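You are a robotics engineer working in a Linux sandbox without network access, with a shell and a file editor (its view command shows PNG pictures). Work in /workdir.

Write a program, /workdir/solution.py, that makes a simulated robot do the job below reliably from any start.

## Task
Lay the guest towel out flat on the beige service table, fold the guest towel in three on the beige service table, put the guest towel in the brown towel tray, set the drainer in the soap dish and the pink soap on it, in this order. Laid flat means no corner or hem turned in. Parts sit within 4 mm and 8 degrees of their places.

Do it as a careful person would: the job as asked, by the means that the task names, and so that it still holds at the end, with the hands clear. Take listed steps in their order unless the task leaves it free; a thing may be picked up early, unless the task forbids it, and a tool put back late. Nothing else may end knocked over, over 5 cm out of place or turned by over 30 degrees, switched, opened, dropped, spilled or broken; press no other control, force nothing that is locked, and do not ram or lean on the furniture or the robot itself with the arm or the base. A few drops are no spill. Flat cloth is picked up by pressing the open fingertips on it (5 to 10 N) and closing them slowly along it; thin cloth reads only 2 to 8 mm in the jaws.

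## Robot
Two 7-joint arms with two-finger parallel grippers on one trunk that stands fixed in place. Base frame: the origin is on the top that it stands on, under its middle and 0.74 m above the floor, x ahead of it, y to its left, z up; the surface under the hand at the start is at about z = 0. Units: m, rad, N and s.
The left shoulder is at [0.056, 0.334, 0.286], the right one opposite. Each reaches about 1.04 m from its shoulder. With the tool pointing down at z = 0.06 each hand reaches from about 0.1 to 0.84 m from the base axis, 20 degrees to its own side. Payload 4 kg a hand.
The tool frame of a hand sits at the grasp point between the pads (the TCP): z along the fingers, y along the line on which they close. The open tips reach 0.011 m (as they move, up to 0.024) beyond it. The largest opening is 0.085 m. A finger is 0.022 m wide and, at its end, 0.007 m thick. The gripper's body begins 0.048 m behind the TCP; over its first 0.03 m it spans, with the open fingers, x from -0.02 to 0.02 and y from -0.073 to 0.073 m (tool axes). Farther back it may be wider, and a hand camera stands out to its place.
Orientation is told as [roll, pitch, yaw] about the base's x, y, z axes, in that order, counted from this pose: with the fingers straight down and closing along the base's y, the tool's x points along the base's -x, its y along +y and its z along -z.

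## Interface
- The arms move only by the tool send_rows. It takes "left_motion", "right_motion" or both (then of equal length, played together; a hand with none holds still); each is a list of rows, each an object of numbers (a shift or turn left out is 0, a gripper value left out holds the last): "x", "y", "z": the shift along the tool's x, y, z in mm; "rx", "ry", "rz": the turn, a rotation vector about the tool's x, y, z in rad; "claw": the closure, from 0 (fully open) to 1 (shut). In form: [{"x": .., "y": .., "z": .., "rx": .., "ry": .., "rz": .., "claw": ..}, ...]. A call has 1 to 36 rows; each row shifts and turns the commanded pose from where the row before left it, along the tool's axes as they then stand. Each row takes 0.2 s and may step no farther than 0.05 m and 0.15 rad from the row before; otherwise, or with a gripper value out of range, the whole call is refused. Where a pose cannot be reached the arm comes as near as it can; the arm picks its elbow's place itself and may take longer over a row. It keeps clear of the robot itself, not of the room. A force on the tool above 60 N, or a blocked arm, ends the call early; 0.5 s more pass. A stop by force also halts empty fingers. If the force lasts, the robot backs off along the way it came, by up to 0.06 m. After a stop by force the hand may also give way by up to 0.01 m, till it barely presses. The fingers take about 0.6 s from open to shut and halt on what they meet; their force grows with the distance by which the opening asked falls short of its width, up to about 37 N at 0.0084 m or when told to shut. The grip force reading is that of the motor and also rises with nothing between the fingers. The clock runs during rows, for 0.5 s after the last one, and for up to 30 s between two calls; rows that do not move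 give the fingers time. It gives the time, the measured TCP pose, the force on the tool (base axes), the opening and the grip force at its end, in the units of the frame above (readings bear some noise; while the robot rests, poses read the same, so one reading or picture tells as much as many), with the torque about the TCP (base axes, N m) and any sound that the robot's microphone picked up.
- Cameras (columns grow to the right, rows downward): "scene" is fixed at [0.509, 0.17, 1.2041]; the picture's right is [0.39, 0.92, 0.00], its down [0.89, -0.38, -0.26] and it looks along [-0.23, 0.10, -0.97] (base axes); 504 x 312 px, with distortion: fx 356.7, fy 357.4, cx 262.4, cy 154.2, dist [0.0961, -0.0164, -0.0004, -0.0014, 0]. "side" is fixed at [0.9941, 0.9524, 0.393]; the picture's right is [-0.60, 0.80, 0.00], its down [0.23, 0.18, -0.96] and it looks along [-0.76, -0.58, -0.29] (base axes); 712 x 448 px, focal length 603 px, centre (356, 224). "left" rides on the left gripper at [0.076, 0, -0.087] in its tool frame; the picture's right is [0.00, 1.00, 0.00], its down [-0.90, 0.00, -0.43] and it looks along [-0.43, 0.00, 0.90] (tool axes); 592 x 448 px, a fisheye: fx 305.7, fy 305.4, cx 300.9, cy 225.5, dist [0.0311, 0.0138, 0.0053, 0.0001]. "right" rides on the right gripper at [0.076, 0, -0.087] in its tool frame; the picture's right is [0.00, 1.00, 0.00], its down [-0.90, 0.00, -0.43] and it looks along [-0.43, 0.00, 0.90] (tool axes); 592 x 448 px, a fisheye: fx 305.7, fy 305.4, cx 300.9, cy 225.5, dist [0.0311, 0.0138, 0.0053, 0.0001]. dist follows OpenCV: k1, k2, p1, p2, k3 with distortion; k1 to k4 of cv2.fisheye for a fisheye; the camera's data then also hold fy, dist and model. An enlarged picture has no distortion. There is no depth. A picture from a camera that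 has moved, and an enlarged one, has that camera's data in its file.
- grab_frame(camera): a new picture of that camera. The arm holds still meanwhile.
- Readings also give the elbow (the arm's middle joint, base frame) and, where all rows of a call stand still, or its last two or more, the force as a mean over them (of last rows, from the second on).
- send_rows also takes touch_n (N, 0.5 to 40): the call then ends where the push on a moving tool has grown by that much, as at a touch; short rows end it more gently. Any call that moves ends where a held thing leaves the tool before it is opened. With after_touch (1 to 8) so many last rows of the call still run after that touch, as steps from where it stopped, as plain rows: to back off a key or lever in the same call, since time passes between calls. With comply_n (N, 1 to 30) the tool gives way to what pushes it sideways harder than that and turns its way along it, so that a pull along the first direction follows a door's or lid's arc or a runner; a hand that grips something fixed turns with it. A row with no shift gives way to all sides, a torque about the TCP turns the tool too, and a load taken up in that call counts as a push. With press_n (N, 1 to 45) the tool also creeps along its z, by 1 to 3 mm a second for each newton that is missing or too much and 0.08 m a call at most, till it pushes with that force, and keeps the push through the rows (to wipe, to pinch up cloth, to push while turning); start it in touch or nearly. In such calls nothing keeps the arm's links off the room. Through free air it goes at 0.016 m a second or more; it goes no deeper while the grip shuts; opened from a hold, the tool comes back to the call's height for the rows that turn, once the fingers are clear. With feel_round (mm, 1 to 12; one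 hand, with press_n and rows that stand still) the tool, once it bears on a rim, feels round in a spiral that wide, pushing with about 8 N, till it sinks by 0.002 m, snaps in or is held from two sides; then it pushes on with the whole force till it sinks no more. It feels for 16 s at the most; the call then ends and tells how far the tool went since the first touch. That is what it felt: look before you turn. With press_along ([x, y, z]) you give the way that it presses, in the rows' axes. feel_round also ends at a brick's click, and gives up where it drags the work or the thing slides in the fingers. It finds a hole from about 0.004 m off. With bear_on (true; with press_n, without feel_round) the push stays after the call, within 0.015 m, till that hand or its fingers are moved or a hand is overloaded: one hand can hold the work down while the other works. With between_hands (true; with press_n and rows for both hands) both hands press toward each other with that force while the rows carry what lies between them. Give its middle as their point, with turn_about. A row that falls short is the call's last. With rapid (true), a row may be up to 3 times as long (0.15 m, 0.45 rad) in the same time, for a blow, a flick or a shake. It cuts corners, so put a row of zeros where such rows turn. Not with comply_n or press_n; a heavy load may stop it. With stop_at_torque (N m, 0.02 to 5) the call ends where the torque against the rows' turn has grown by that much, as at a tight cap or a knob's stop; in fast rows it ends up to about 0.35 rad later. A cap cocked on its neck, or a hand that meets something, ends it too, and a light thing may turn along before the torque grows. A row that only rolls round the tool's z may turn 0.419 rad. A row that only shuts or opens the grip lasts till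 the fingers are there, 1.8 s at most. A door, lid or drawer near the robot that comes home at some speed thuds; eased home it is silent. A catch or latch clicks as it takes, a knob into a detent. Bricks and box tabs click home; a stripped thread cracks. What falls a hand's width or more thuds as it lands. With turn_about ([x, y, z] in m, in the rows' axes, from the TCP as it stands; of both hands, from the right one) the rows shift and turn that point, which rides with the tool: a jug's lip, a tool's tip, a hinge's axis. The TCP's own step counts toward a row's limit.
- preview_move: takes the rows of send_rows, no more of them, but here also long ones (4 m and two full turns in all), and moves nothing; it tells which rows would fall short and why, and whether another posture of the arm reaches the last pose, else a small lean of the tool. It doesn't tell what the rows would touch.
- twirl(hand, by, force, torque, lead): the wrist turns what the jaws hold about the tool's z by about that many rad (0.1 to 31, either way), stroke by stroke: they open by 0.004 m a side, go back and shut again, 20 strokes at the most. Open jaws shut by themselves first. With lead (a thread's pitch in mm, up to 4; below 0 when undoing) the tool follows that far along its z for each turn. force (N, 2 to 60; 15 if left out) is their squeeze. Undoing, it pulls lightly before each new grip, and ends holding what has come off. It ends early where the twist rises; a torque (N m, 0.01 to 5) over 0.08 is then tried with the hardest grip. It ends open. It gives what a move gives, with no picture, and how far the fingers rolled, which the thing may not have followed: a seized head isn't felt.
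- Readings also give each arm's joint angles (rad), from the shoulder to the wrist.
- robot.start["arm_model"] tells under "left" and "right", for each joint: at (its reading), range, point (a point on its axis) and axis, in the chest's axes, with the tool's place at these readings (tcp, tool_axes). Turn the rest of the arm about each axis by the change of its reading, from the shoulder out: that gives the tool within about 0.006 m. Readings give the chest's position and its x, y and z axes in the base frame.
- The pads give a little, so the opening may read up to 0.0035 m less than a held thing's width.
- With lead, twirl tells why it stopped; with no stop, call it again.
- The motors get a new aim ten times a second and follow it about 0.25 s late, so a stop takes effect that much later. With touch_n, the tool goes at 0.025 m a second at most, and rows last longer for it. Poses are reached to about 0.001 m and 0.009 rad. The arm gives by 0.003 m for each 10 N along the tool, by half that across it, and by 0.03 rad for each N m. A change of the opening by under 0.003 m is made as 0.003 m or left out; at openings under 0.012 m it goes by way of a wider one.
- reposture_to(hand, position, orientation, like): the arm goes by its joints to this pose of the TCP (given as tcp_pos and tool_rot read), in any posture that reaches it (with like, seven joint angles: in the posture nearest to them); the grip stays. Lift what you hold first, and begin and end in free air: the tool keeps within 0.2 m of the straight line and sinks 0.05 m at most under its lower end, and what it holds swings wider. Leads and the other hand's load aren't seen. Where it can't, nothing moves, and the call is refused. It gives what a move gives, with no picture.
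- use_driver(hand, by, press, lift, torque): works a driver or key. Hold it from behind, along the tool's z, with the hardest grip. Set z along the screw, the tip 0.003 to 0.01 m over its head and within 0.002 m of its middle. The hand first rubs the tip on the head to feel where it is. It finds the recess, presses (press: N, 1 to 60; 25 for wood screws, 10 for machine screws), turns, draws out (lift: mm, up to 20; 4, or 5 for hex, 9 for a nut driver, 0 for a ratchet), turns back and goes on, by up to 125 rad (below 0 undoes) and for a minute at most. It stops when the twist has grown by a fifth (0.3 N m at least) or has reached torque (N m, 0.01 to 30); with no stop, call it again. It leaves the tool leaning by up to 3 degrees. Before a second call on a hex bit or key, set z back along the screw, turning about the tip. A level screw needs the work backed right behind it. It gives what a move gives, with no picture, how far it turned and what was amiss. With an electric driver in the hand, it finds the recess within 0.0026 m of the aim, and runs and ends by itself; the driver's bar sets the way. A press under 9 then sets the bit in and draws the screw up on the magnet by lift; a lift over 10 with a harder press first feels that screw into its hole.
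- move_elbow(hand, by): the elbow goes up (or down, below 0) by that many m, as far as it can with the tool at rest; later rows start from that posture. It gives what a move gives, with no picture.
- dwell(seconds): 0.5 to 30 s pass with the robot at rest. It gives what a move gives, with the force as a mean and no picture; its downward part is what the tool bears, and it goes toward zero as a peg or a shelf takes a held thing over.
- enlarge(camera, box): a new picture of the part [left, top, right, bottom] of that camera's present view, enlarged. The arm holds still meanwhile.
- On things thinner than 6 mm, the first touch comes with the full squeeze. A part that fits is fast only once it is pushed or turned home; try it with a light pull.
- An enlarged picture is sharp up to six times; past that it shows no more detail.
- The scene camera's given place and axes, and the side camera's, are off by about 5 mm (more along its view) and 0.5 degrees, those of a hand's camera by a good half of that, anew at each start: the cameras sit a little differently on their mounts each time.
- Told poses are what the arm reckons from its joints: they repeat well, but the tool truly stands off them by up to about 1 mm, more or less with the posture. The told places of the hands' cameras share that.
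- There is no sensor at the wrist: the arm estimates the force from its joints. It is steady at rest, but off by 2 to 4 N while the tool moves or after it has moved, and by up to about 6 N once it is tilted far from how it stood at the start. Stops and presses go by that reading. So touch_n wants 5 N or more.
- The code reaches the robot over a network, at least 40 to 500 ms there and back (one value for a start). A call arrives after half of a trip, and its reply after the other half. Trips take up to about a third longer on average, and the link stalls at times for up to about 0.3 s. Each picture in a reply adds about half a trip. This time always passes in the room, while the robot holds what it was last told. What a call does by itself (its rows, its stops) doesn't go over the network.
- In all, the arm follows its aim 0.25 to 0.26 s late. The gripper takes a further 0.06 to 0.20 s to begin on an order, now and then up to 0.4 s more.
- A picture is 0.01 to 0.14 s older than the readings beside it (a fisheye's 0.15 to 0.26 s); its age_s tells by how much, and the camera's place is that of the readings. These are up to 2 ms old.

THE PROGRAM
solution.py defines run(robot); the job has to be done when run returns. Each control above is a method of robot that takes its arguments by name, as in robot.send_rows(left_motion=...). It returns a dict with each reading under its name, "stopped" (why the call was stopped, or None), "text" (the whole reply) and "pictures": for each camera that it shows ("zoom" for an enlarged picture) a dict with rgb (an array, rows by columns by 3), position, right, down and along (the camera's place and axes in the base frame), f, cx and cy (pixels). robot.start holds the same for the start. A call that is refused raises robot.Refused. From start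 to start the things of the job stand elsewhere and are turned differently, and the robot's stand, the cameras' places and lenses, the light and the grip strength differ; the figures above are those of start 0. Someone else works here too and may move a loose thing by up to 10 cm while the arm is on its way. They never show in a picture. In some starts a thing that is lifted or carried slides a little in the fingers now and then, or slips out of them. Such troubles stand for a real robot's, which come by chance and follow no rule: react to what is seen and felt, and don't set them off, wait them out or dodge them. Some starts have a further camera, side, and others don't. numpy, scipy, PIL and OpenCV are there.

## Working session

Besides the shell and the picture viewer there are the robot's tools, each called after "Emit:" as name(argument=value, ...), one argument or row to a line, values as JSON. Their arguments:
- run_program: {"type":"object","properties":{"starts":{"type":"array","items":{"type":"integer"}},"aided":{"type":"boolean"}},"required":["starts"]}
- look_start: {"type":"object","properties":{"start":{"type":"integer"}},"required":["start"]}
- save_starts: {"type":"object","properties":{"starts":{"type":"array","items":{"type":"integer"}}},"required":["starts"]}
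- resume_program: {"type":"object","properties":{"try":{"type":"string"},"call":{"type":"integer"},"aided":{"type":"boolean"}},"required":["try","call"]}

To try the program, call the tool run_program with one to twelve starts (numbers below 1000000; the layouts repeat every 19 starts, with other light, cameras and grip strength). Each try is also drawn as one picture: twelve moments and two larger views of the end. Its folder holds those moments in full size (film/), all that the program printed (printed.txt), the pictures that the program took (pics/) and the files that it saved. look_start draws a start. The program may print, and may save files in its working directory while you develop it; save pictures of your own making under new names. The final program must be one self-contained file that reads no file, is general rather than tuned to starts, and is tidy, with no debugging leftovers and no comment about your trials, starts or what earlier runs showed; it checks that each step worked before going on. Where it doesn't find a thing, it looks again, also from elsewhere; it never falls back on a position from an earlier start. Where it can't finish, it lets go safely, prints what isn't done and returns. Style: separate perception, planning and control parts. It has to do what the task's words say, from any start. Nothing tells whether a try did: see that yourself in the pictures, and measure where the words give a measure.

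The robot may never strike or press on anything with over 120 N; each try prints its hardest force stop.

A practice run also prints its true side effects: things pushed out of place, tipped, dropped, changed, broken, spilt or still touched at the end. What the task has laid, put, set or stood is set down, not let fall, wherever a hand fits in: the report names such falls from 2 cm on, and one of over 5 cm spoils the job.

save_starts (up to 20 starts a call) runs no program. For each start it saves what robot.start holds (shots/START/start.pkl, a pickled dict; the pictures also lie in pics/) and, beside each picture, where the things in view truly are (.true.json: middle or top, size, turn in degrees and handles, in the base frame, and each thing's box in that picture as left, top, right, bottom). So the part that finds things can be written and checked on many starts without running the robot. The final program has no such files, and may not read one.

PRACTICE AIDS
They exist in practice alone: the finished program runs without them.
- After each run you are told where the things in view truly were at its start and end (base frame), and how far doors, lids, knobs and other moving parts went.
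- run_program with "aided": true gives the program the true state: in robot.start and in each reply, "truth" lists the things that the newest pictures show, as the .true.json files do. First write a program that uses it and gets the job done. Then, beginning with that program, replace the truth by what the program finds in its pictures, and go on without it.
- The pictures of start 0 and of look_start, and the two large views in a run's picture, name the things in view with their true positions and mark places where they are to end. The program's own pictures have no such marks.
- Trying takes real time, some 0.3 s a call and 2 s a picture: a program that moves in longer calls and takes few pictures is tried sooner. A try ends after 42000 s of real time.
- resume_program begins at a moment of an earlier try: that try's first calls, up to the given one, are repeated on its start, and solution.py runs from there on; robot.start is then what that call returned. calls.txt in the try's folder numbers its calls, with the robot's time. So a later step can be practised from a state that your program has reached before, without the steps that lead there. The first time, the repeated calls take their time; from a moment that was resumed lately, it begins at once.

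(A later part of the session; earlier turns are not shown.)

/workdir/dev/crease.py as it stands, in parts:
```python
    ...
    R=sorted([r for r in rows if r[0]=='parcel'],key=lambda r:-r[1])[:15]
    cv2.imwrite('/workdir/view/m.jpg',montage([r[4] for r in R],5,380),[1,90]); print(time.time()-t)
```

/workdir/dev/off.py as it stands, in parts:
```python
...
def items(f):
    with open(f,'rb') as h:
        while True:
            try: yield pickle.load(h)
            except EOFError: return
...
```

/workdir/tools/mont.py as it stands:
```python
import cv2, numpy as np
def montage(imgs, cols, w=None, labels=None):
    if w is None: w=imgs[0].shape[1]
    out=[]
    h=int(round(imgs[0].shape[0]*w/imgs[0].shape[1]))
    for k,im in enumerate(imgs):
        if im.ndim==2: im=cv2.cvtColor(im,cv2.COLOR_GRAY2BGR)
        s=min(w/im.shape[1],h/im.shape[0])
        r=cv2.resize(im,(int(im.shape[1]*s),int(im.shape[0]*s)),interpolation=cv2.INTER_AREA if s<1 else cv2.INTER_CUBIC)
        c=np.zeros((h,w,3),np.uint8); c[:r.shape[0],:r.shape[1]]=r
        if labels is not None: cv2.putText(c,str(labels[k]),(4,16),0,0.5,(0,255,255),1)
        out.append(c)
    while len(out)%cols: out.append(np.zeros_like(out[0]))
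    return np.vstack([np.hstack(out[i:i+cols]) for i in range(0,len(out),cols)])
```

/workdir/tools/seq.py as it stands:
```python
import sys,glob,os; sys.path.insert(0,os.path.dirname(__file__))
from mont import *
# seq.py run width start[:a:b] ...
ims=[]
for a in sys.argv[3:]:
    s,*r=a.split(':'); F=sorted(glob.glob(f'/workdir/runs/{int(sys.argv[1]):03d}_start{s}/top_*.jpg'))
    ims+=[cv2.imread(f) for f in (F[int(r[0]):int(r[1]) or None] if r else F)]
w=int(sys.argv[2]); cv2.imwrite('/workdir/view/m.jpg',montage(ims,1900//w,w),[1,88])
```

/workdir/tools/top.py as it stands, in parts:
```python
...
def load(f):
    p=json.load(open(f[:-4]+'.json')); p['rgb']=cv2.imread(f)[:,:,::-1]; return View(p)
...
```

View /workdir/view/a.jpg

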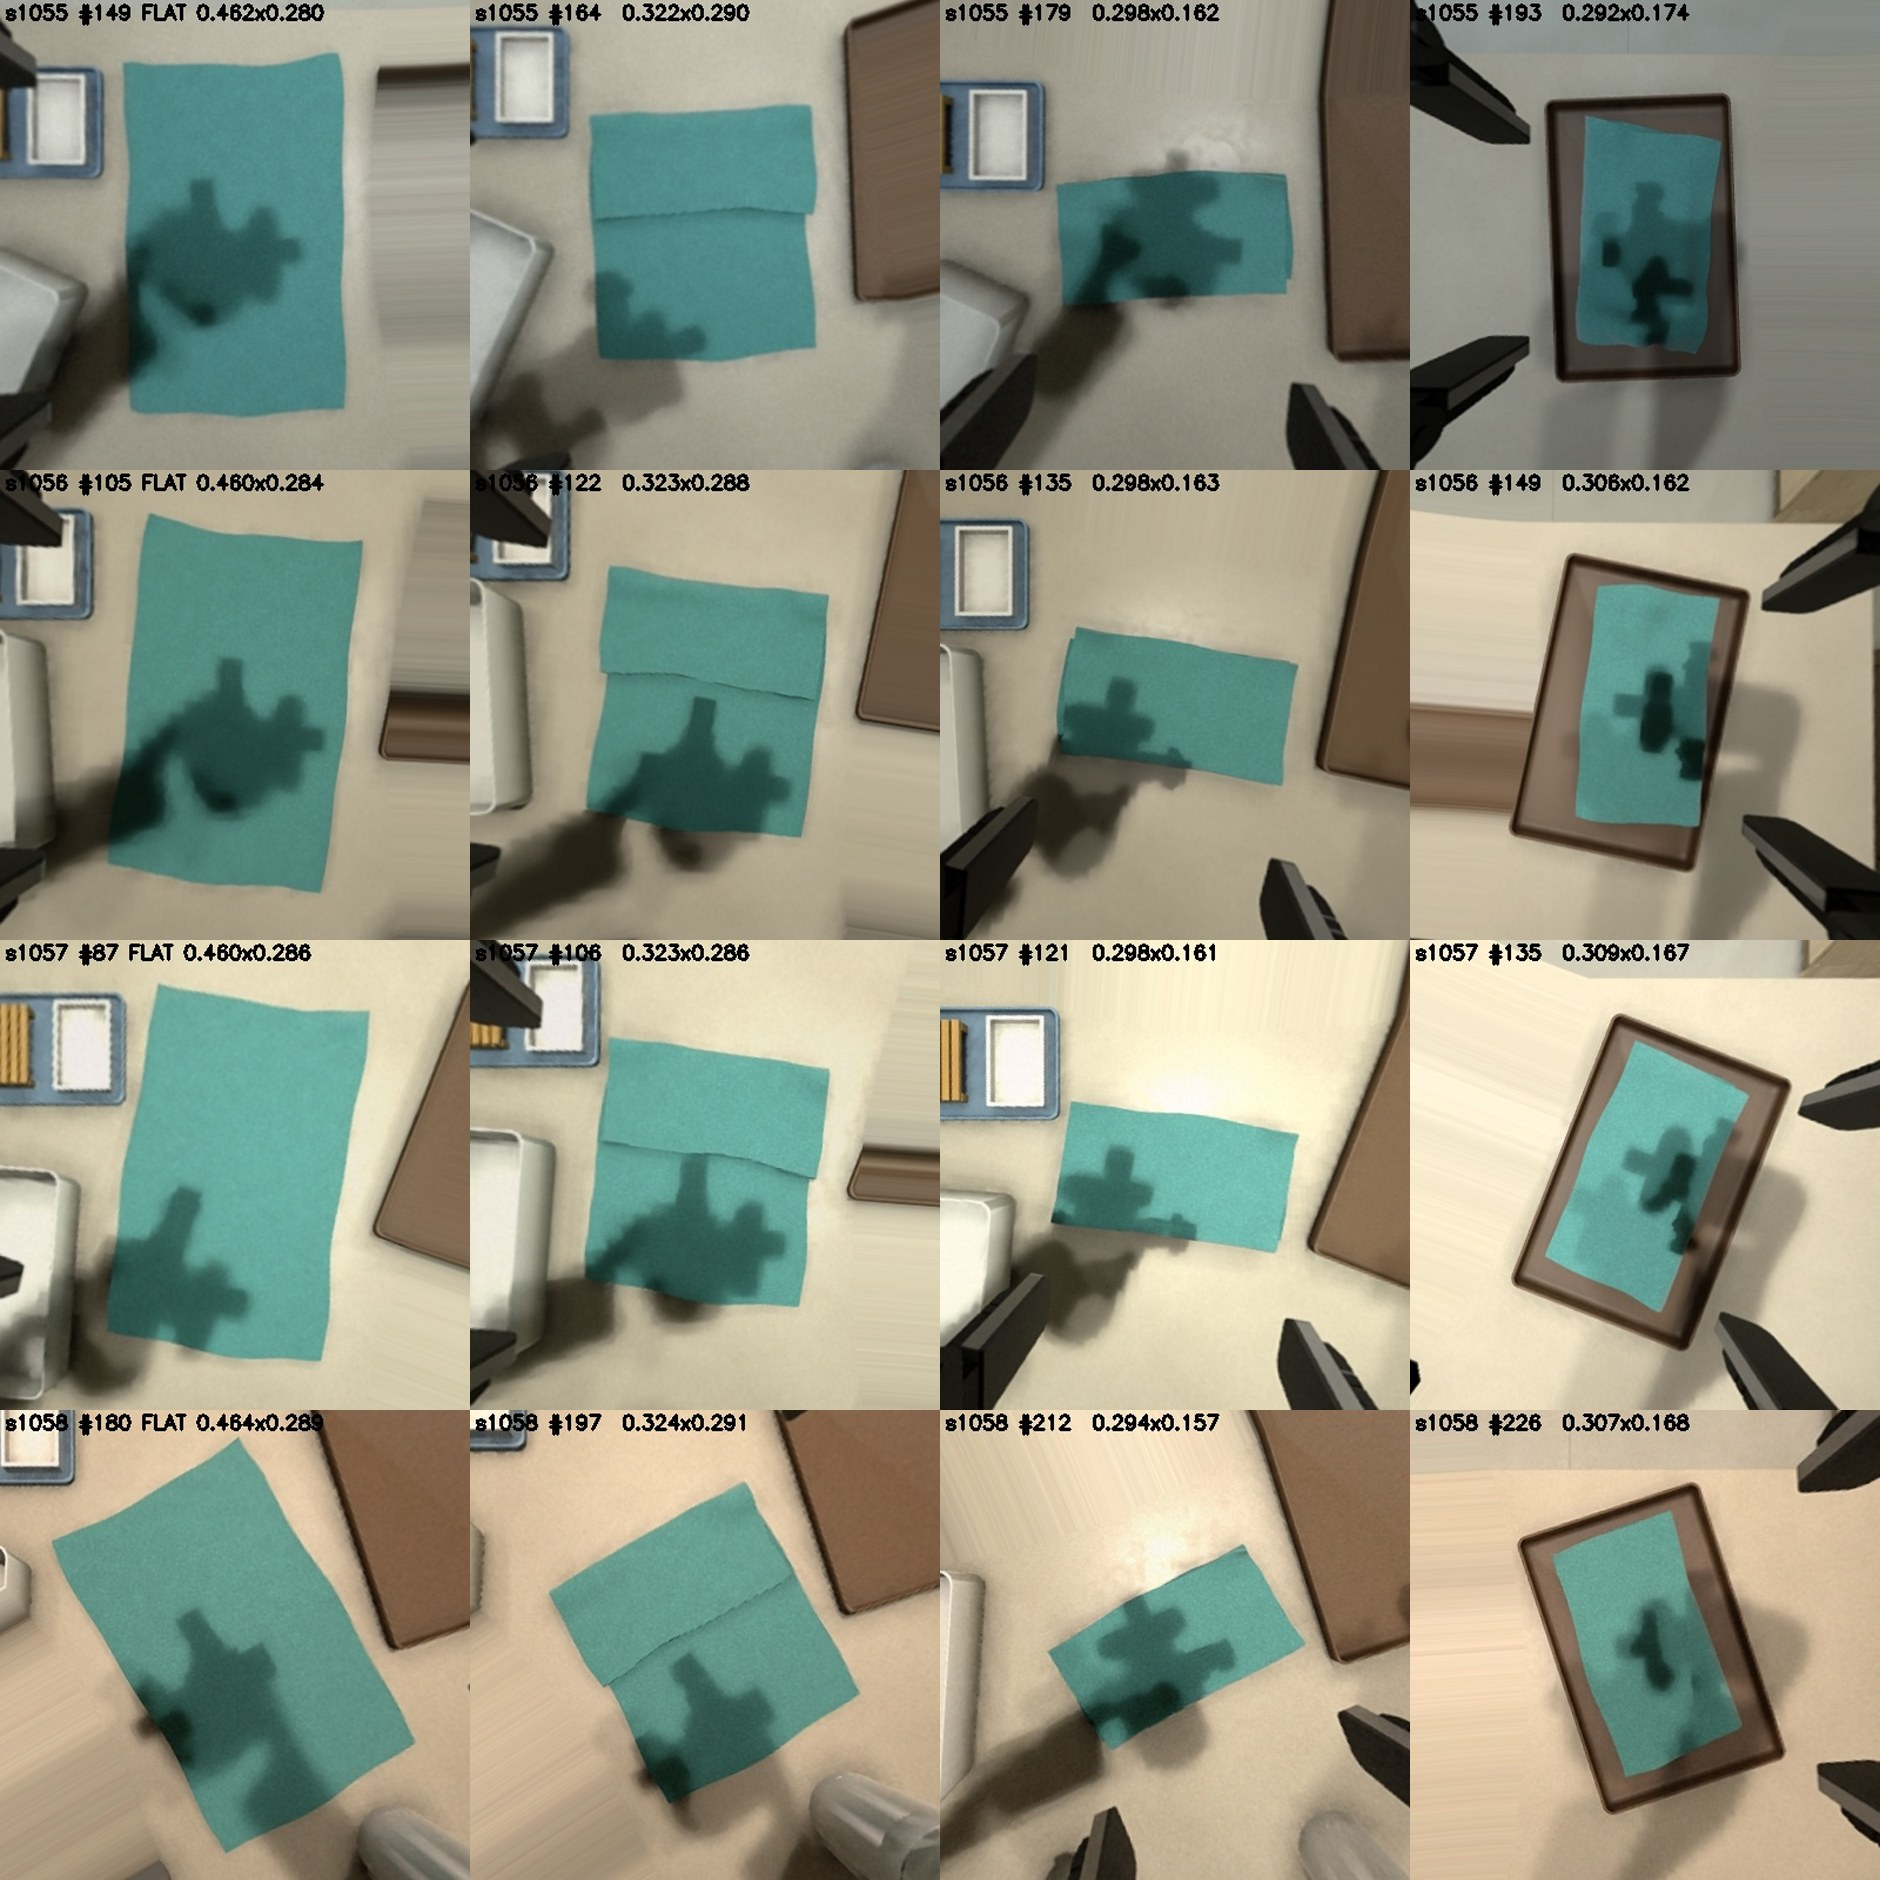

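View /workdir/view/b.jpg

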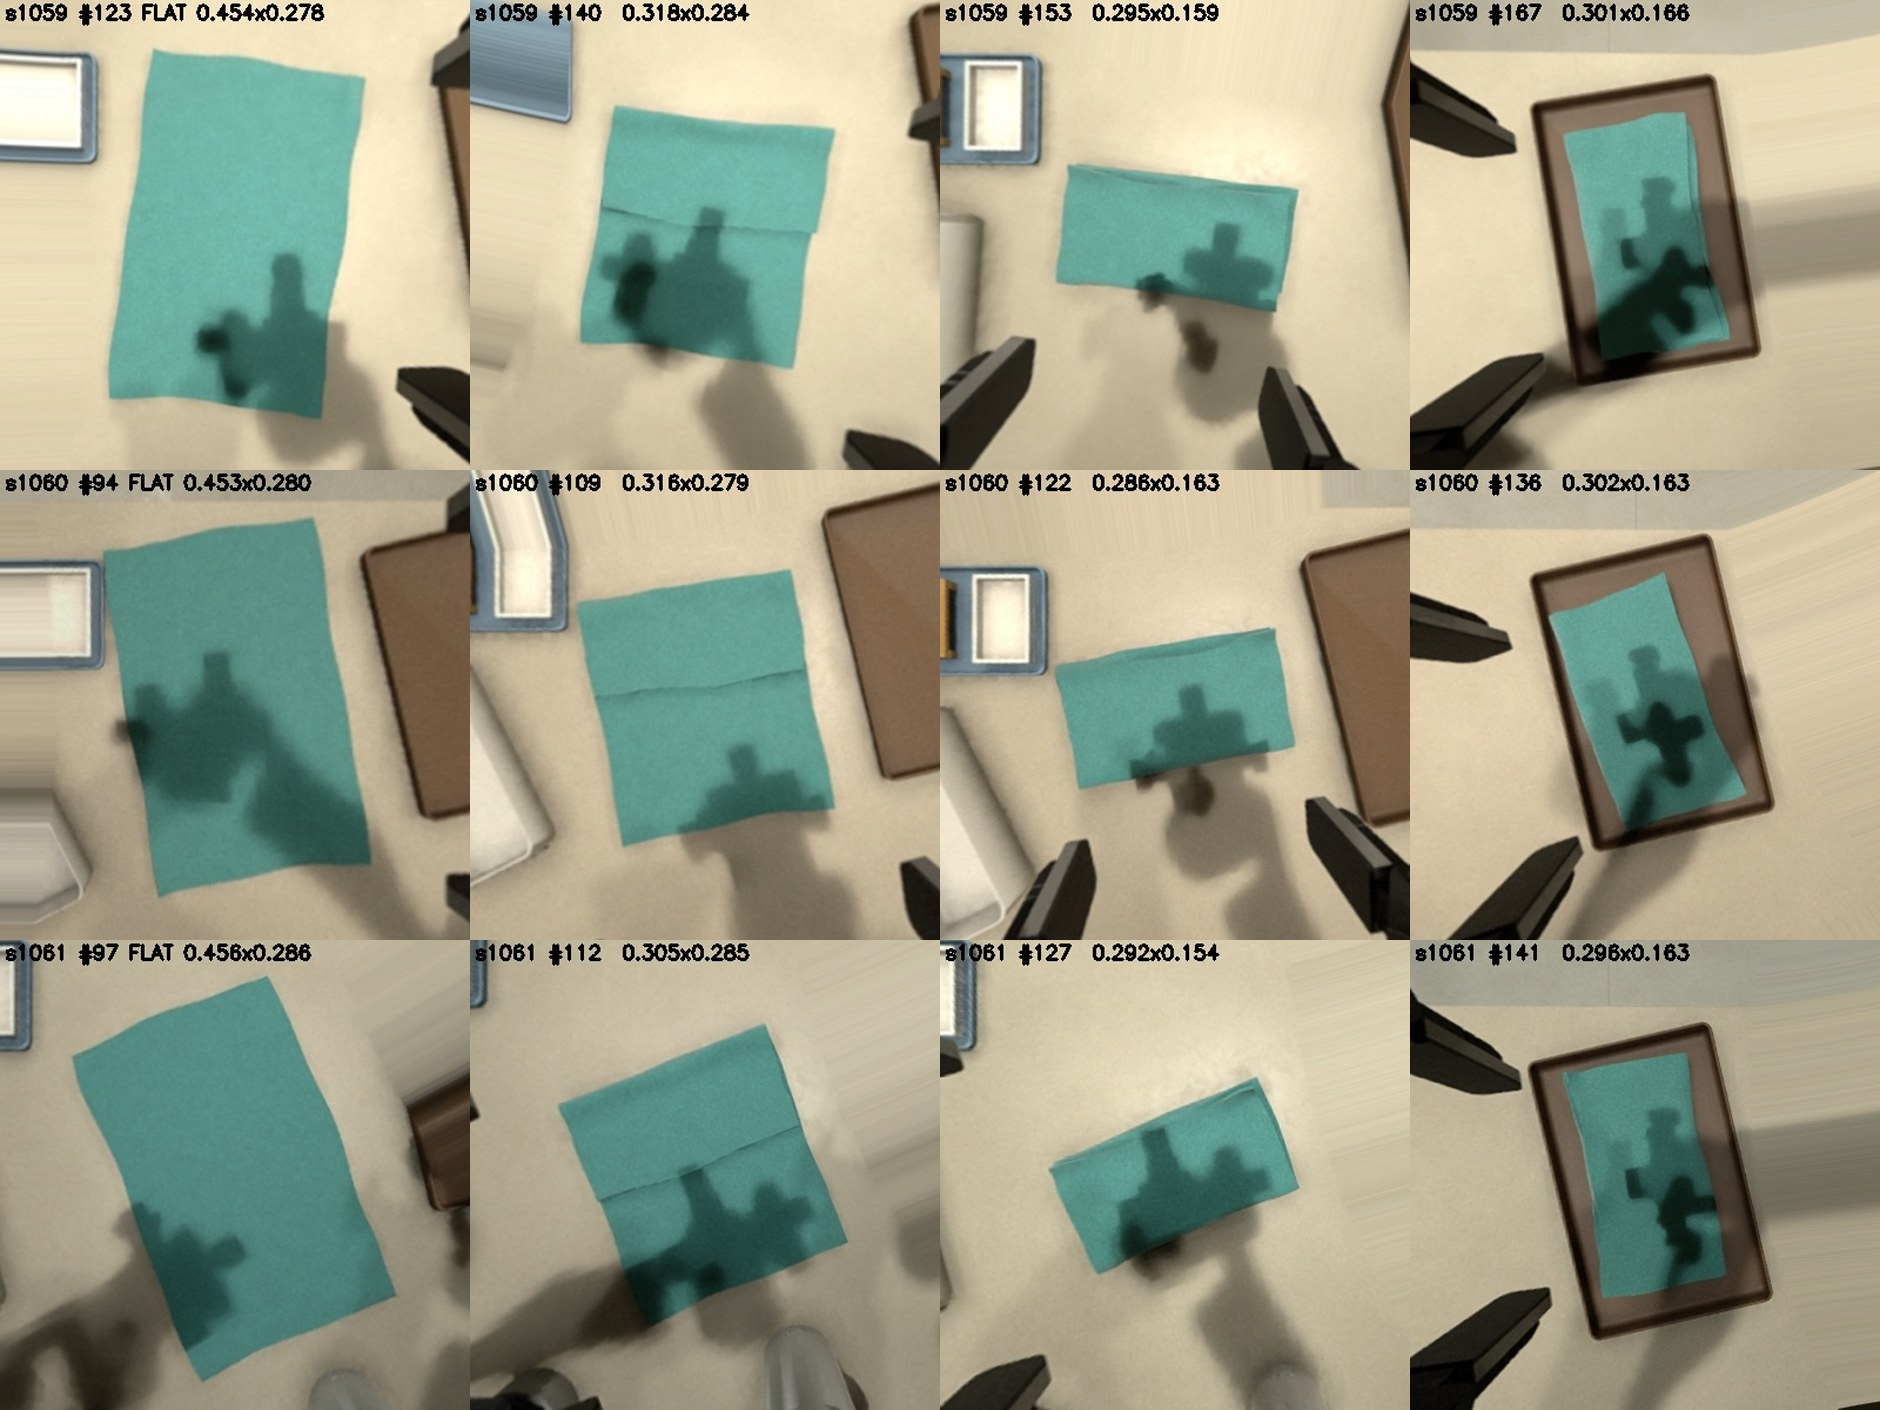

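View /workdir/view/c.jpg

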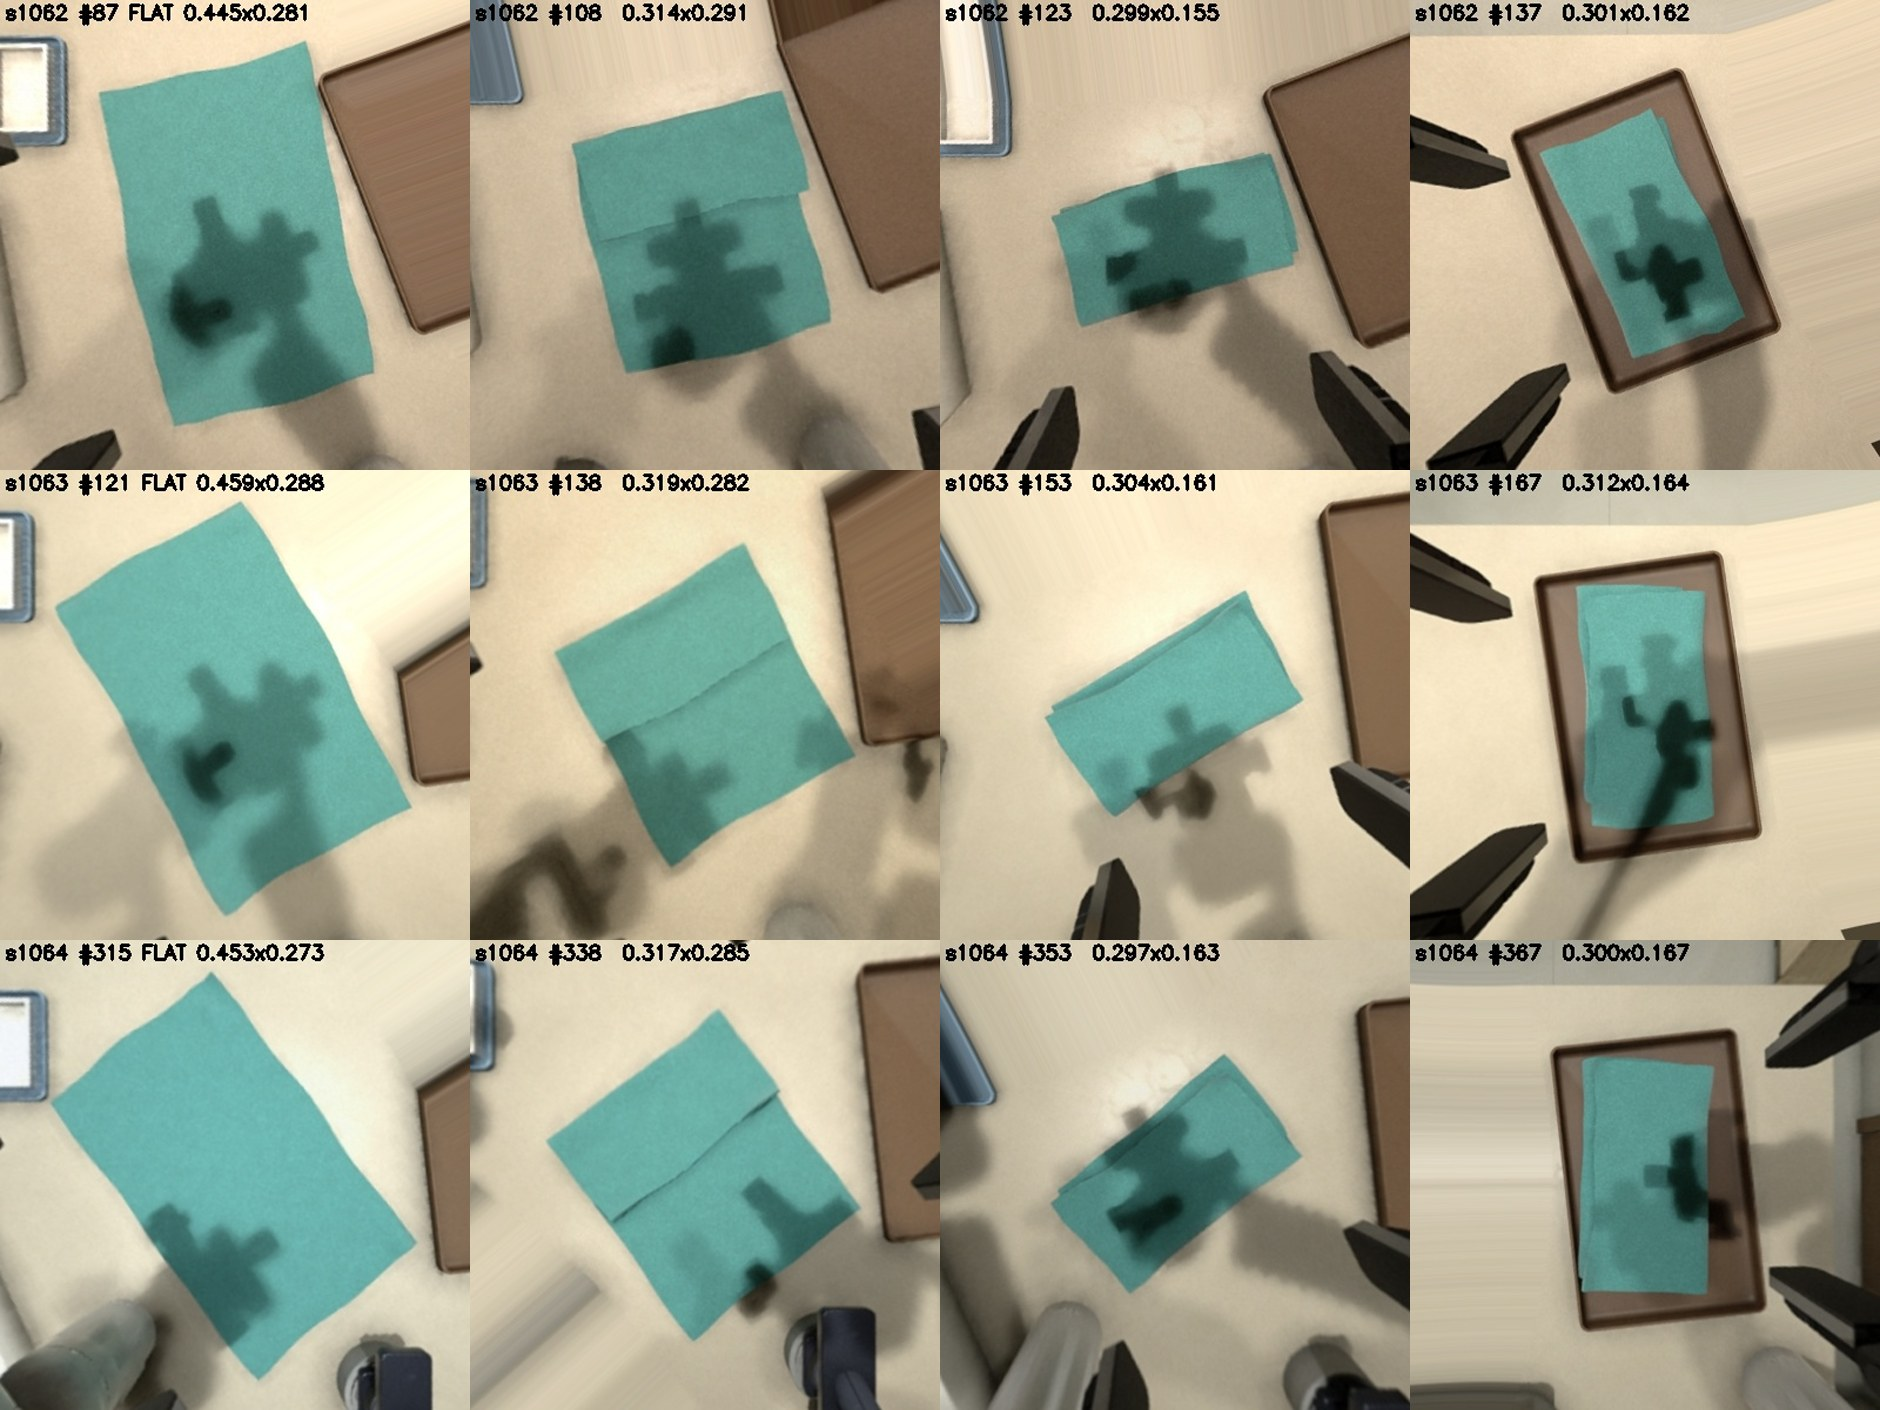

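View /workdir/runs/038_start1056/film.png

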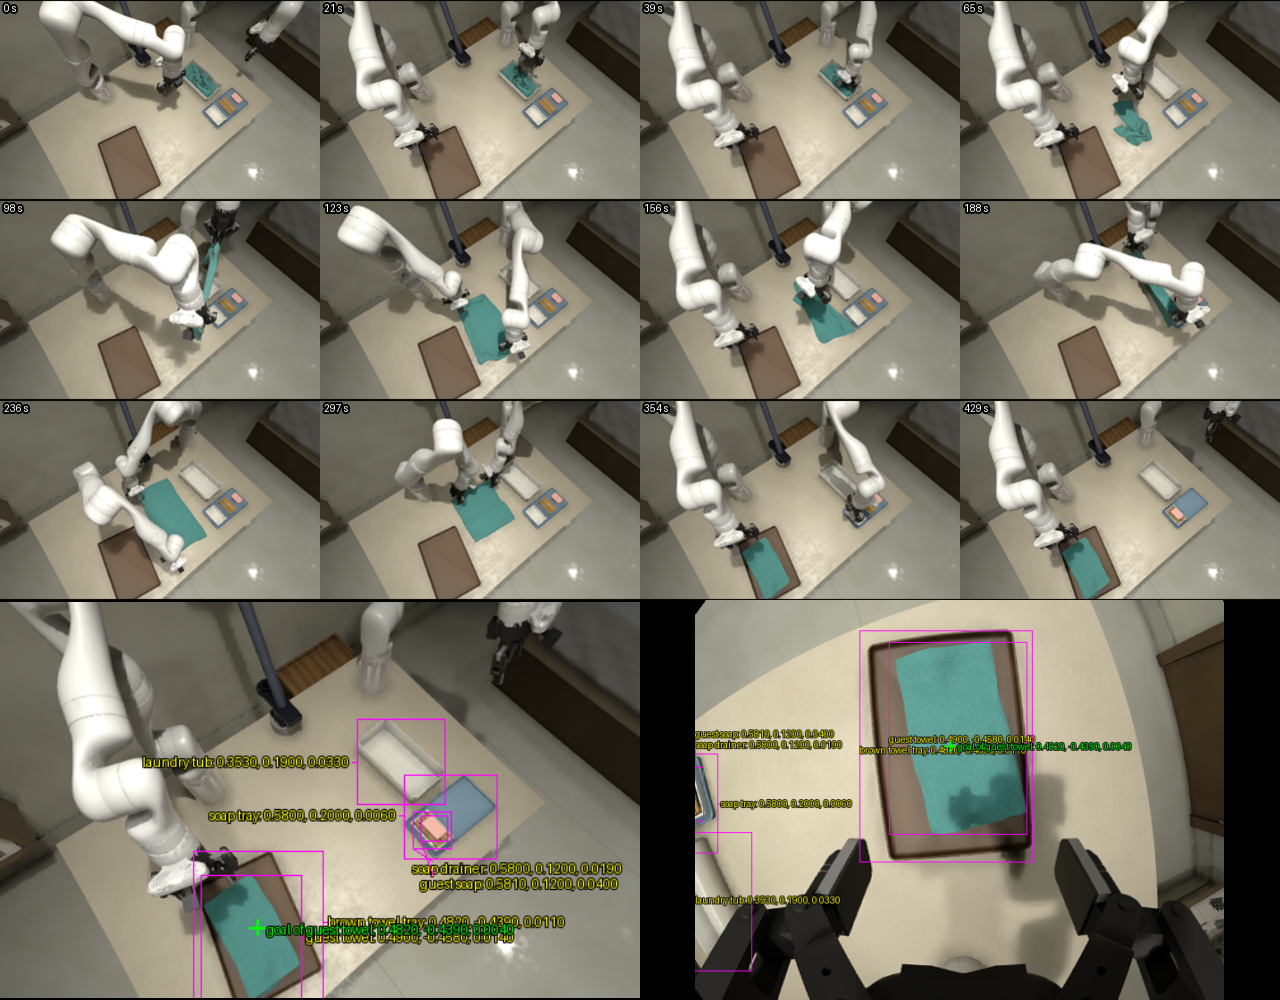

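```bash
cd /workdir; cat > /tmp/m.py <<'E'
import numpy as np
D={1055:((.484,-.399,92),(.482,-.401),[[0.349,-0.36],[0.611,-0.359],[0.602,-0.494],[0.342,-0.464]],(.58,.12),(.58,.12),(.581,.12),(.294,.191),(.282,.197)),
1056:((.482,-.439,78),(.49,-.458),[[0.347,-0.512],[0.625,-0.517],[0.628,-0.4],[0.36,-0.374]],(.58,.12),(.58,.12),(.581,.12),(.35,.19),(.353,.19)),
1057:((.469,-.41,69),(.478,-.405),[[0.587,-0.513],[0.332,-0.406],[0.381,-0.283],[0.633,-0.39]],(.58,.12),(.58,.119),(.581,.118),(.299,.202),(.292,.202)),
1058:((.501,-.38,108),(.51,-.373),[[0.403,-0.48],[0.66,-0.383],[0.61,-0.263],[0.35,-0.347]],(.58,.12),(.581,.12),(.581,.121),(.29,.199),(.289,.199)),
1059:((.498,-.501,100),(.487,-.504),[[0.64,-0.548],[0.371,-0.596],[0.342,-0.475],[0.614,-0.431]],(.58,.12),(.579,.118),(.579,.12),(.331,.216),(.319,.216)),
1060:((.515,-.406,103),(.502,-.397),[[0.398,-0.518],[0.657,-0.422],[0.61,-0.305],[0.352,-0.401]],(.58,.12),(.58,.119),(.582,.119),(.319,.194),(.33,.199)),
1061:((.501,-.512,103),(.512,-.503),[[0.362,-0.454],[0.629,-0.416],[0.656,-0.535],[0.384,-0.574]],(.58,.12),(.579,.119),(.579,.119),(.294,.197),(.295,.197)),
1062:((.469,-.421,111),(.463,-.422),[[0.312,-0.421],[0.571,-0.327],[0.616,-0.431],[0.367,-0.541]],(.58,.12),(.579,.118),(.579,.119),(.303,.209),(.312,.211)),
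1063:((.495,-.499,98),(.502,-.495),[[0.35,-0.43],[0.625,-0.423],[0.641,-0.541],[0.365,-0.546]],(.58,.12),(.58,.121),(.581,.119),(.254,.205),(.254,.205)),
1064:((.324,-.174,96),(.332,-.155),[[0.194,-0.083],[0.466,-0.097],[0.468,-0.206],[0.193,-0.19]],(.43,.47),(.43,.47),(.431,.468),(.075,.529),(.075,.529))}
n=lambda a,b:1000*np.hypot(*(np.array(a)-b))
for s,(t,m,c,dish,dr,so,t0,t1) in D.items():
    a=np.radians(t[2]-90); R=np.array([[np.cos(a),np.sin(a)],[-np.sin(a),np.cos(a)]]); L=(np.array(c)-t[:2])@R.T
    d=(L[1]-L[0])+(L[2]-L[3]); sk=(np.degrees(np.arctan2(d[1],d[0]))+90)%180-90
    print(s,'corners max along/across mm',np.round(1000*abs(L).max(0)),'towel off %.0f mm skew %.0f deg | drainer %.1f soap %.1f | tub %.0f'%(n(m,t[:2]),sk,n(dr,dish),n(so,dish),n(t0,t1)))
E
python3 /tmp/m.py; grep -n -i "TRAY" solution.py | head -8; python3 - <<'E'
import json,glob
f=glob.glob('/workdir/shots/*/pics/*scene*.true.json')[0]
d=json.load(open(f)); 
for t in (d if isinstance(d,list) else d.get('things',d)):
    if 'tray' in str(t): print(t)
E
sed -n 136,200p runs/038_start1060/calls.txt | cut -c1-110; ls runs/038_start1060/pics | grep png | tail -24 | tr '\n' ' '; echo; ls runs/038_start1057/pics | grep png | tail -28 | tr '\n' ' '
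```

```text
1055 corners max along/across mm [144.  99.] towel off 3 mm skew -5 deg | drainer 0.0 soap 1.0 | tub 13
1056 corners max along/across mm [156.  99.] towel off 21 mm skew 9 deg | drainer 0.0 soap 1.0 | tub 3
1057 corners max along/across mm [147.  87.] towel off 10 mm skew -2 deg | drainer 1.0 soap 2.2 | tub 7
1058 corners max along/across mm [150.  78.] towel off 11 mm skew 1 deg | drainer 1.0 soap 1.4 | tub 1
1059 corners max along/across mm [149.  72.] towel off 11 mm skew -0 deg | drainer 2.2 soap 1.0 | tub 12
1060 corners max along/across mm [158.  83.] towel off 16 mm skew 7 deg | drainer 1.0 soap 2.2 | tub 12
1061 corners max along/across mm [146.  88.] towel off 14 mm skew -5 deg | drainer 1.4 soap 1.4 | tub 1
1062 corners max along/across mm [147.  75.] towel off 6 mm skew 1 deg | drainer 2.2 soap 1.4 | tub 9
1063 corners max along/across mm [139.  89.] towel off 8 mm skew -7 deg | drainer 1.0 soap 1.4 | tub 0
1064 corners max along/across mm [149. 104.] towel off 21 mm skew -9 deg | drainer 0.0 soap 2.2 | tub 0
26:    "towel tray": (0.35, 0.23, 0.022),
27:    "soap tray": (0.26, 0.14, 0.012),
32:STANDING, SMALL = ("tub", "towel tray", "soap tray"), ("dish", "drainer", "soap")
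33:TRAY_FLOOR, DISH_DEPTH, WALL = 0.004, 0.011, 0.004
249:LEAST_MATCH = {"tub": 0.56, "towel tray": 0.45, "soap tray": 0.4, "dish": 0.52, "drainer": 0.42, "soap": 0.45}
277:    chance = {"towel tray": np.maximum(like("brown"), 0.5 * like("teal")),
278:              "soap tray": blue,
364:    floors = {"soap tray": TRAY_FLOOR, "towel tray": TRAY_FLOOR} if name in SMALL else {}
{'name': 'towel tray', 'top': [0.495, -0.434, 0.004], 'size': [0.222, 0.342], 'yaw': 105.0}
{'name': 'soap tray', 'centre': [0.58, 0.2, 0.006], 'size': [0.26, 0.14, 0.012], 'yaw': 90.0, 'tilt': 0, 'foot_top_z': [0.0, 0.012], 'box': [300, 153, 382, 216]}
136 317.1 s grab_frame
137 319.5 s send_rows
138 319.6 s grab_frame
139 323.8 s send_rows
140 323.9 s grab_frame
141 325.5 s send_rows
142 325.6 s grab_frame
143 328.0 s send_rows
144 328.1 s grab_frame
145 331.2 s send_rows
146 331.3 s grab_frame
147 338.1 s send_rows
148 338.2 s grab_frame
149 342.3 s send_rows
150 342.4 s grab_frame
151 345.4 s send_rows
152 345.5 s grab_frame
153 347.6 s send_rows
154 347.8 s grab_frame
155 350.3 s send_rows
156 350.4 s grab_frame
157 353.1 s send_rows
158 353.2 s grab_frame
159 355.3 s send_rows
160 355.4 s grab_frame
161 357.2 s send_rows
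162 357.3 s grab_frame
163 359.1 s send_rows
164 360.1 s send_rows
165 360.2 s grab_frame
166 361.9 s send_rows
167 363.3 s send_rows
168 364.8 s send_rows
169 366.9 s send_rows
170 368.6 s send_rows
171 369.6 s send_rows
172 370.9 s send_rows
173 372.1 s send_rows
174 372.2 s grab_frame
175 374.4 s send_rows
176 374.5 s grab_frame
177 376.9 s send_rows
178 378.1 s send_rows
179 378.2 s grab_frame
180 379.8 s send_rows
181 381.2 s send_rows
182 382.4 s send_rows
183 385.4 s send_rows
184 386.9 s send_rows
185 388.1 s send_rows
186 389.3 s send_rows
187 390.5 s send_rows
188 390.6 s grab_frame
189 392.2 s send_rows
190 392.3 s grab_frame
191 393.9 s send_rows
192 394.7 s send_rows
193 398.3 s send_rows
194 400.7 s reposture_to
195 403.4 s reposture_to
139_right.png 151_right.png 153_right.png 155_right.png 166_right.png 168_right.png 171_left.png 173_left.png 175_left.png 177_left.png 179_left.png 182_left.png 184_left.png 186_left.png 188_left.png 190_left.png 192_left.png 194_left.png 197_left.png 207_left.png 209_left.png 212_left.png 222_left.png 224_left.png 
135_left.png 136_right.png 150_left.png 152_right.png 154_right.png 166_right.png 168_right.png 170_left.png 172_left.png 174_left.png 177_left.png 179_left.png 181_left.png 183_left.png 185_left.png 188_left.png 190_left.png 192_left.png 194_left.png 197_left.png 212_left.png 214_left.png 218_left.png 227_left.png 229_left.png 233_left.png 242_left.png 244_left.png 
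```

```bash
cd /workdir; python3 - <<'E'
import sys,glob; sys.path.insert(0,'tools')
from mont import *
ims=[]
for s,ns in (('1060',[182,186,188,190,192,194,197,207,209,222]),('1057',[188,192,194,197,212,214,218,227,229,242])):
    for n in ns:
        im=cv2.imread(f'runs/038_start{s}/pics/{n}_left.png'); cv2.putText(im,f'{s} #{n}',(6,30),0,1,(0,0,255),2); ims.append(im)
cv2.imwrite('view/m.jpg',montage(ims,5,380),[1,88])
E
grep -n "slipped out\|did not come to stand" solution.py
```

```text
1414:                    raise Slip("the load slipped out of the fingers")
1707:            raise Slip("the towel slipped out of the fingers")
1862:            raise Setback(f"the {name} did not come to stand in its place")
```

View /workdir/view/m.jpg

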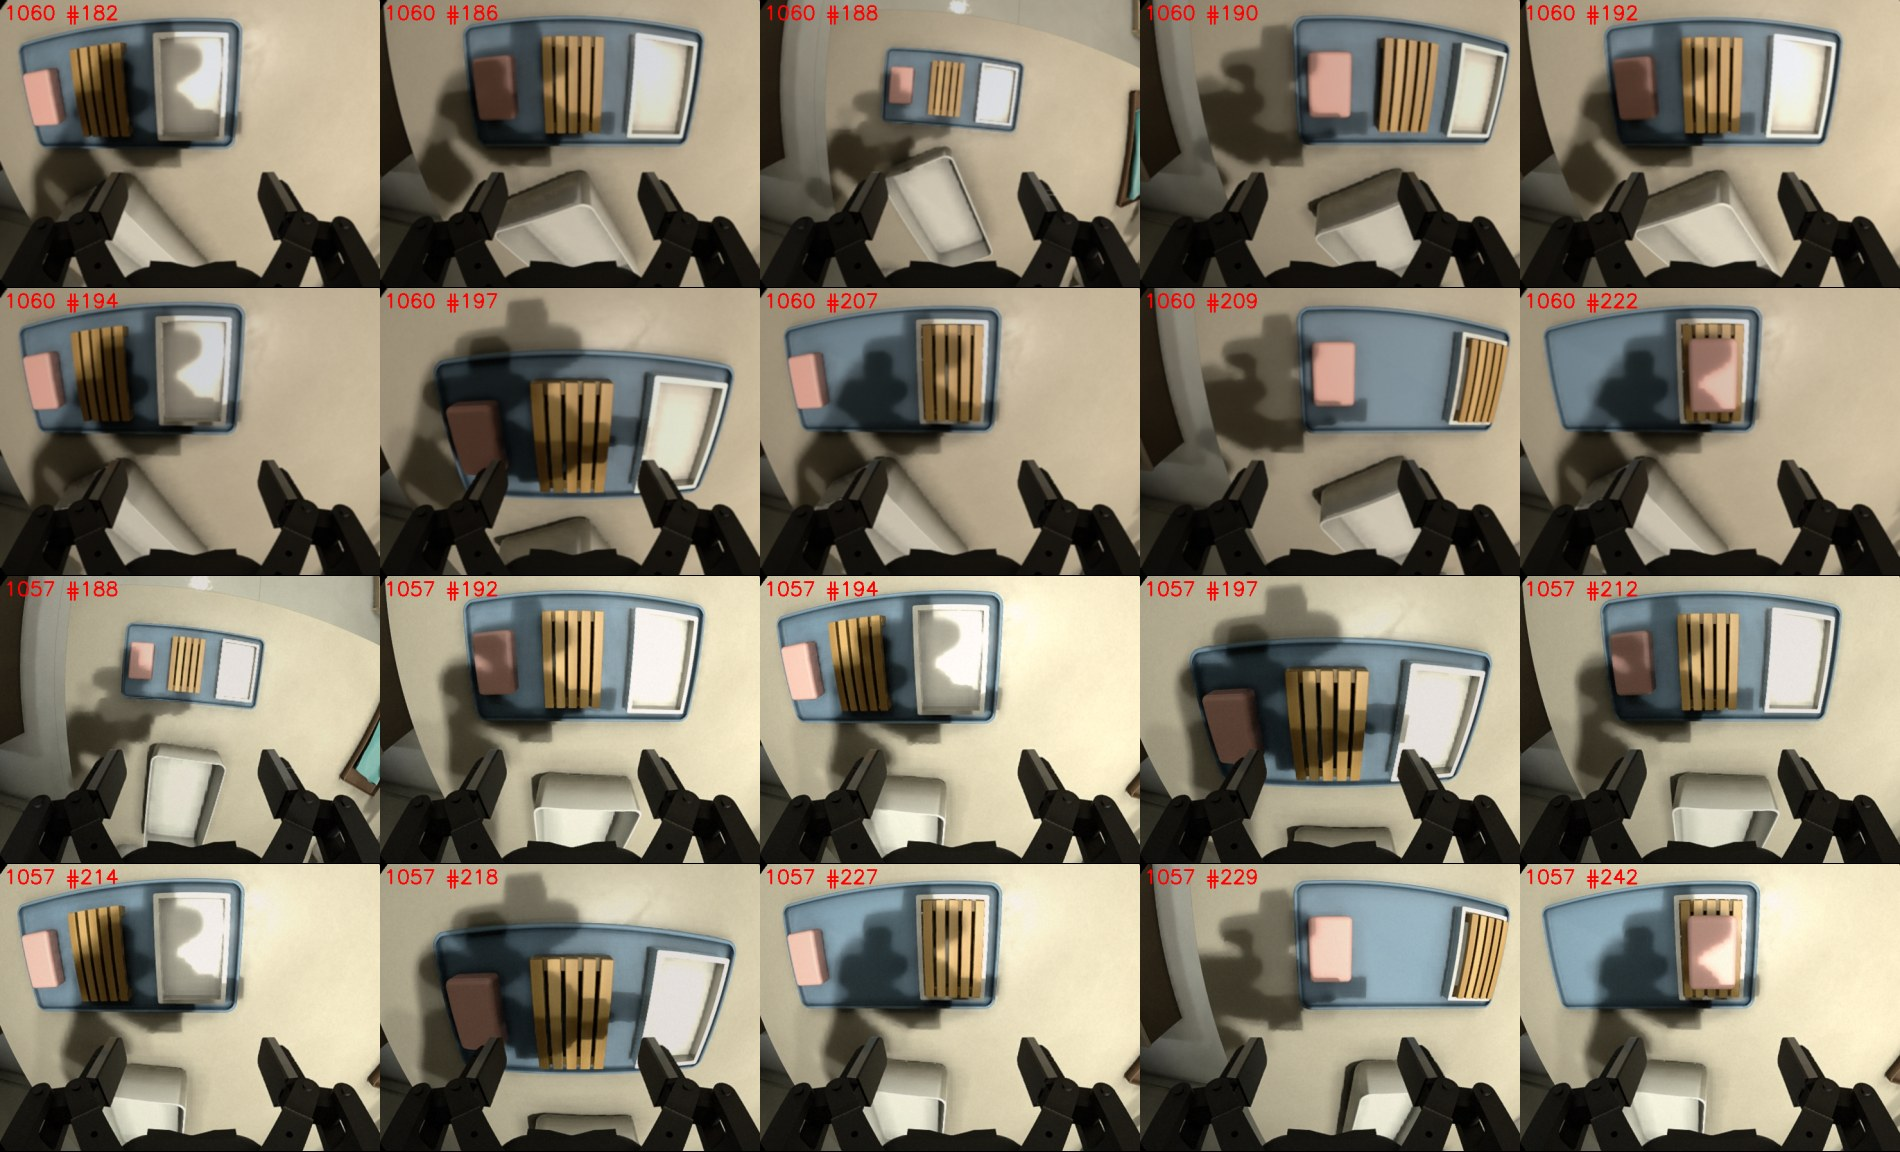

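```bash
cd /workdir; sed -n 1398,1418p solution.py; echo ...; sed -n 1838,1925p solution.py; sed -n 164,186p runs/038_start1057/calls.txt | tr '\n' ';'; echo; python3 tools/seq.py 038 380 1060:0:5 1058:8:11
```

```text
            count = max(1, math.ceil(max(rows_between(starts[h], ends[h], step) for h in ends) - 0.03))
            for hand in ends:
                rows[hand] += list(np.linspace(starts[hand], ends[hand], count + 1)[1:])
            starts = ends
        return {hand: np.array(poses) for hand, poses in rows.items()}

    def move(self, paths, step=0.041):
        """Pass through the waypoints, both hands in step; go on while one still holds on."""
        rows = self._rows(paths, step)
        while True:
            part = {hand: poses[:36] for hand, poses in rows.items()}
            reply = self._send(part)
            misses = np.max([norm(part[h][:, :3] - self.place(h)) for h in part], 0)
            done = len(misses)
            if "left the tool" in (reply["stopped"] or ""):
                if not any(map(self.holds, part)):
                    raise Slip("the load slipped out of the fingers")
                done = misses.argmin() + 1
            elif reply["stopped"] or misses[-1] > 0.025:
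                raise Setback(reply["stopped"] or "a hand fell short")
            if done >= max(map(len, rows.values())):
...
            raise Setback(f"a finger touched something beside the {name}")
        hands.set_gap([hand], 0.0)
        if abs(hands.opening(hand) - plan["grip"][hand][0, GAP]) > 0.008:
            raise Setback(f"the fingers did not get the {name}")

    def _transfer(self, name, place, exactly=True):
        """Set a thing down at a box's place; False if it had to be slid clear first.

        If it is to be set down exactly but comes to stand too high or too low, it is taken back.
        Else it may be askew in the fingers, and is not pressed down, which could roll it over.
        """
        hands, hand = self.hands, self.hand
        goal = standing_at(self.things, name, place.centre, place.angle)
        plan = self.planner.transfer(hand, name, goal)
        if plan is None:
            self._slide(name, self.planner.free_place(name))
            return False
        self._grip(name, plan)
        grip, carry, put = (altered(plan[part][hand], gap=0.0) for part in ("grip", "carry", "put"))
        hands.move({hand: carry}, step=0.02)
        if not exactly:
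            hands.feel({hand: altered(put[0], rise=0.003)})
        elif not -0.003 < hands.lower(hand, put[0]) < 0.0075:
            hands.move({hand: [carry[1], carry[0], altered(grip[0], rise=CARRY_ROOM)]}, step=0.02)
            raise Setback(f"the {name} did not come to stand in its place")
        hands.set_gap([hand], plan["release"][hand][0, GAP])
        hands.move({hand: plan["release"][hand][1]})
        self.things[name] = goal
        return True


# ======================================================================================
# The job as a whole
# ======================================================================================

class Job:
    def __init__(self, robot):
        self.hands = Hands(robot)
        self.planner = Planner(self.hands, things={})
        self.lookout = Lookout(self.hands, self.planner)
        self.towel = TowelWork(self.hands, self.planner, self.lookout)
        self.soap = SoapWork(self.hands, self.planner, self.lookout)

    def survey(self):
        self.take_rest_posture()
        for name in STANDING:
            self.lookout.locate(name)
        return True

    def take_rest_posture(self):
        for hand in HANDS[::-1]:
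            self.hands.reposture(hand, rest_pose(hand), self.planner.rest_joints[hand])

    def let_go(self):
        """Set down what is held, open the hands and bring them to rest, as far as each can be done."""
        hands = self.hands

        def lower():
            holders = [hand for hand in HANDS if hands.holds(hand)]
            high = {h: air_pose(h, p[XY], HOVER, p[YAW], 0.0)
                    for h, p in hands.aim.items() if h in holders and p[Z] > HOVER}
            if high:
                hands.move(high)
            for hand in holders:
                hands.feel({hand: altered(hands.aim[hand], z=0.008)})

        def open_fingers():
            hands.move({h: altered(p, gap=p[GAP] or np.clip(hands.opening(h) + 0.012, CORNER_GAP, OPEN))
                        for h, p in hands.aim.items()})

        def rise():
            hands.move({h: altered(p, z=max(p[Z], HOVER + 0.03)) for h, p in hands.aim.items()})

        def retreat():
            plan = self.planner.retreat()
            if plan is not None:
                hands.move(plan["approach"])

        for part in (lower, open_fingers, rise, retreat, self.take_rest_posture):
            with contextlib.suppress(Setback):
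                part()

    def persist(self, step, tries):
        """Repeat a step till it finds its work done; after any trouble, let go and begin anew."""
        for _ in range(tries):
            if self.hands.knocks > 3:
                print("The hands keep knocking into something; giving up.")
                break
164 375.5 s grab_frame;165 377.3 s send_rows;166 378.8 s send_rows;167 380.5 s send_rows;168 382.1 s send_rows;169 383.6 s send_rows;170 385.5 s send_rows;171 387.9 s send_rows;172 389.3 s send_rows;173 390.7 s send_rows;174 393.4 s send_rows;175 395.2 s reposture_to;176 396.7 s reposture_to;177 399.9 s send_rows;178 400.1 s grab_frame;179 401.9 s send_rows;180 402.1 s grab_frame;181 404.9 s send_rows;182 406.6 s send_rows;183 406.8 s grab_frame;184 408.5 s send_rows;185 409.9 s send_rows;186 411.5 s send_rows;
```

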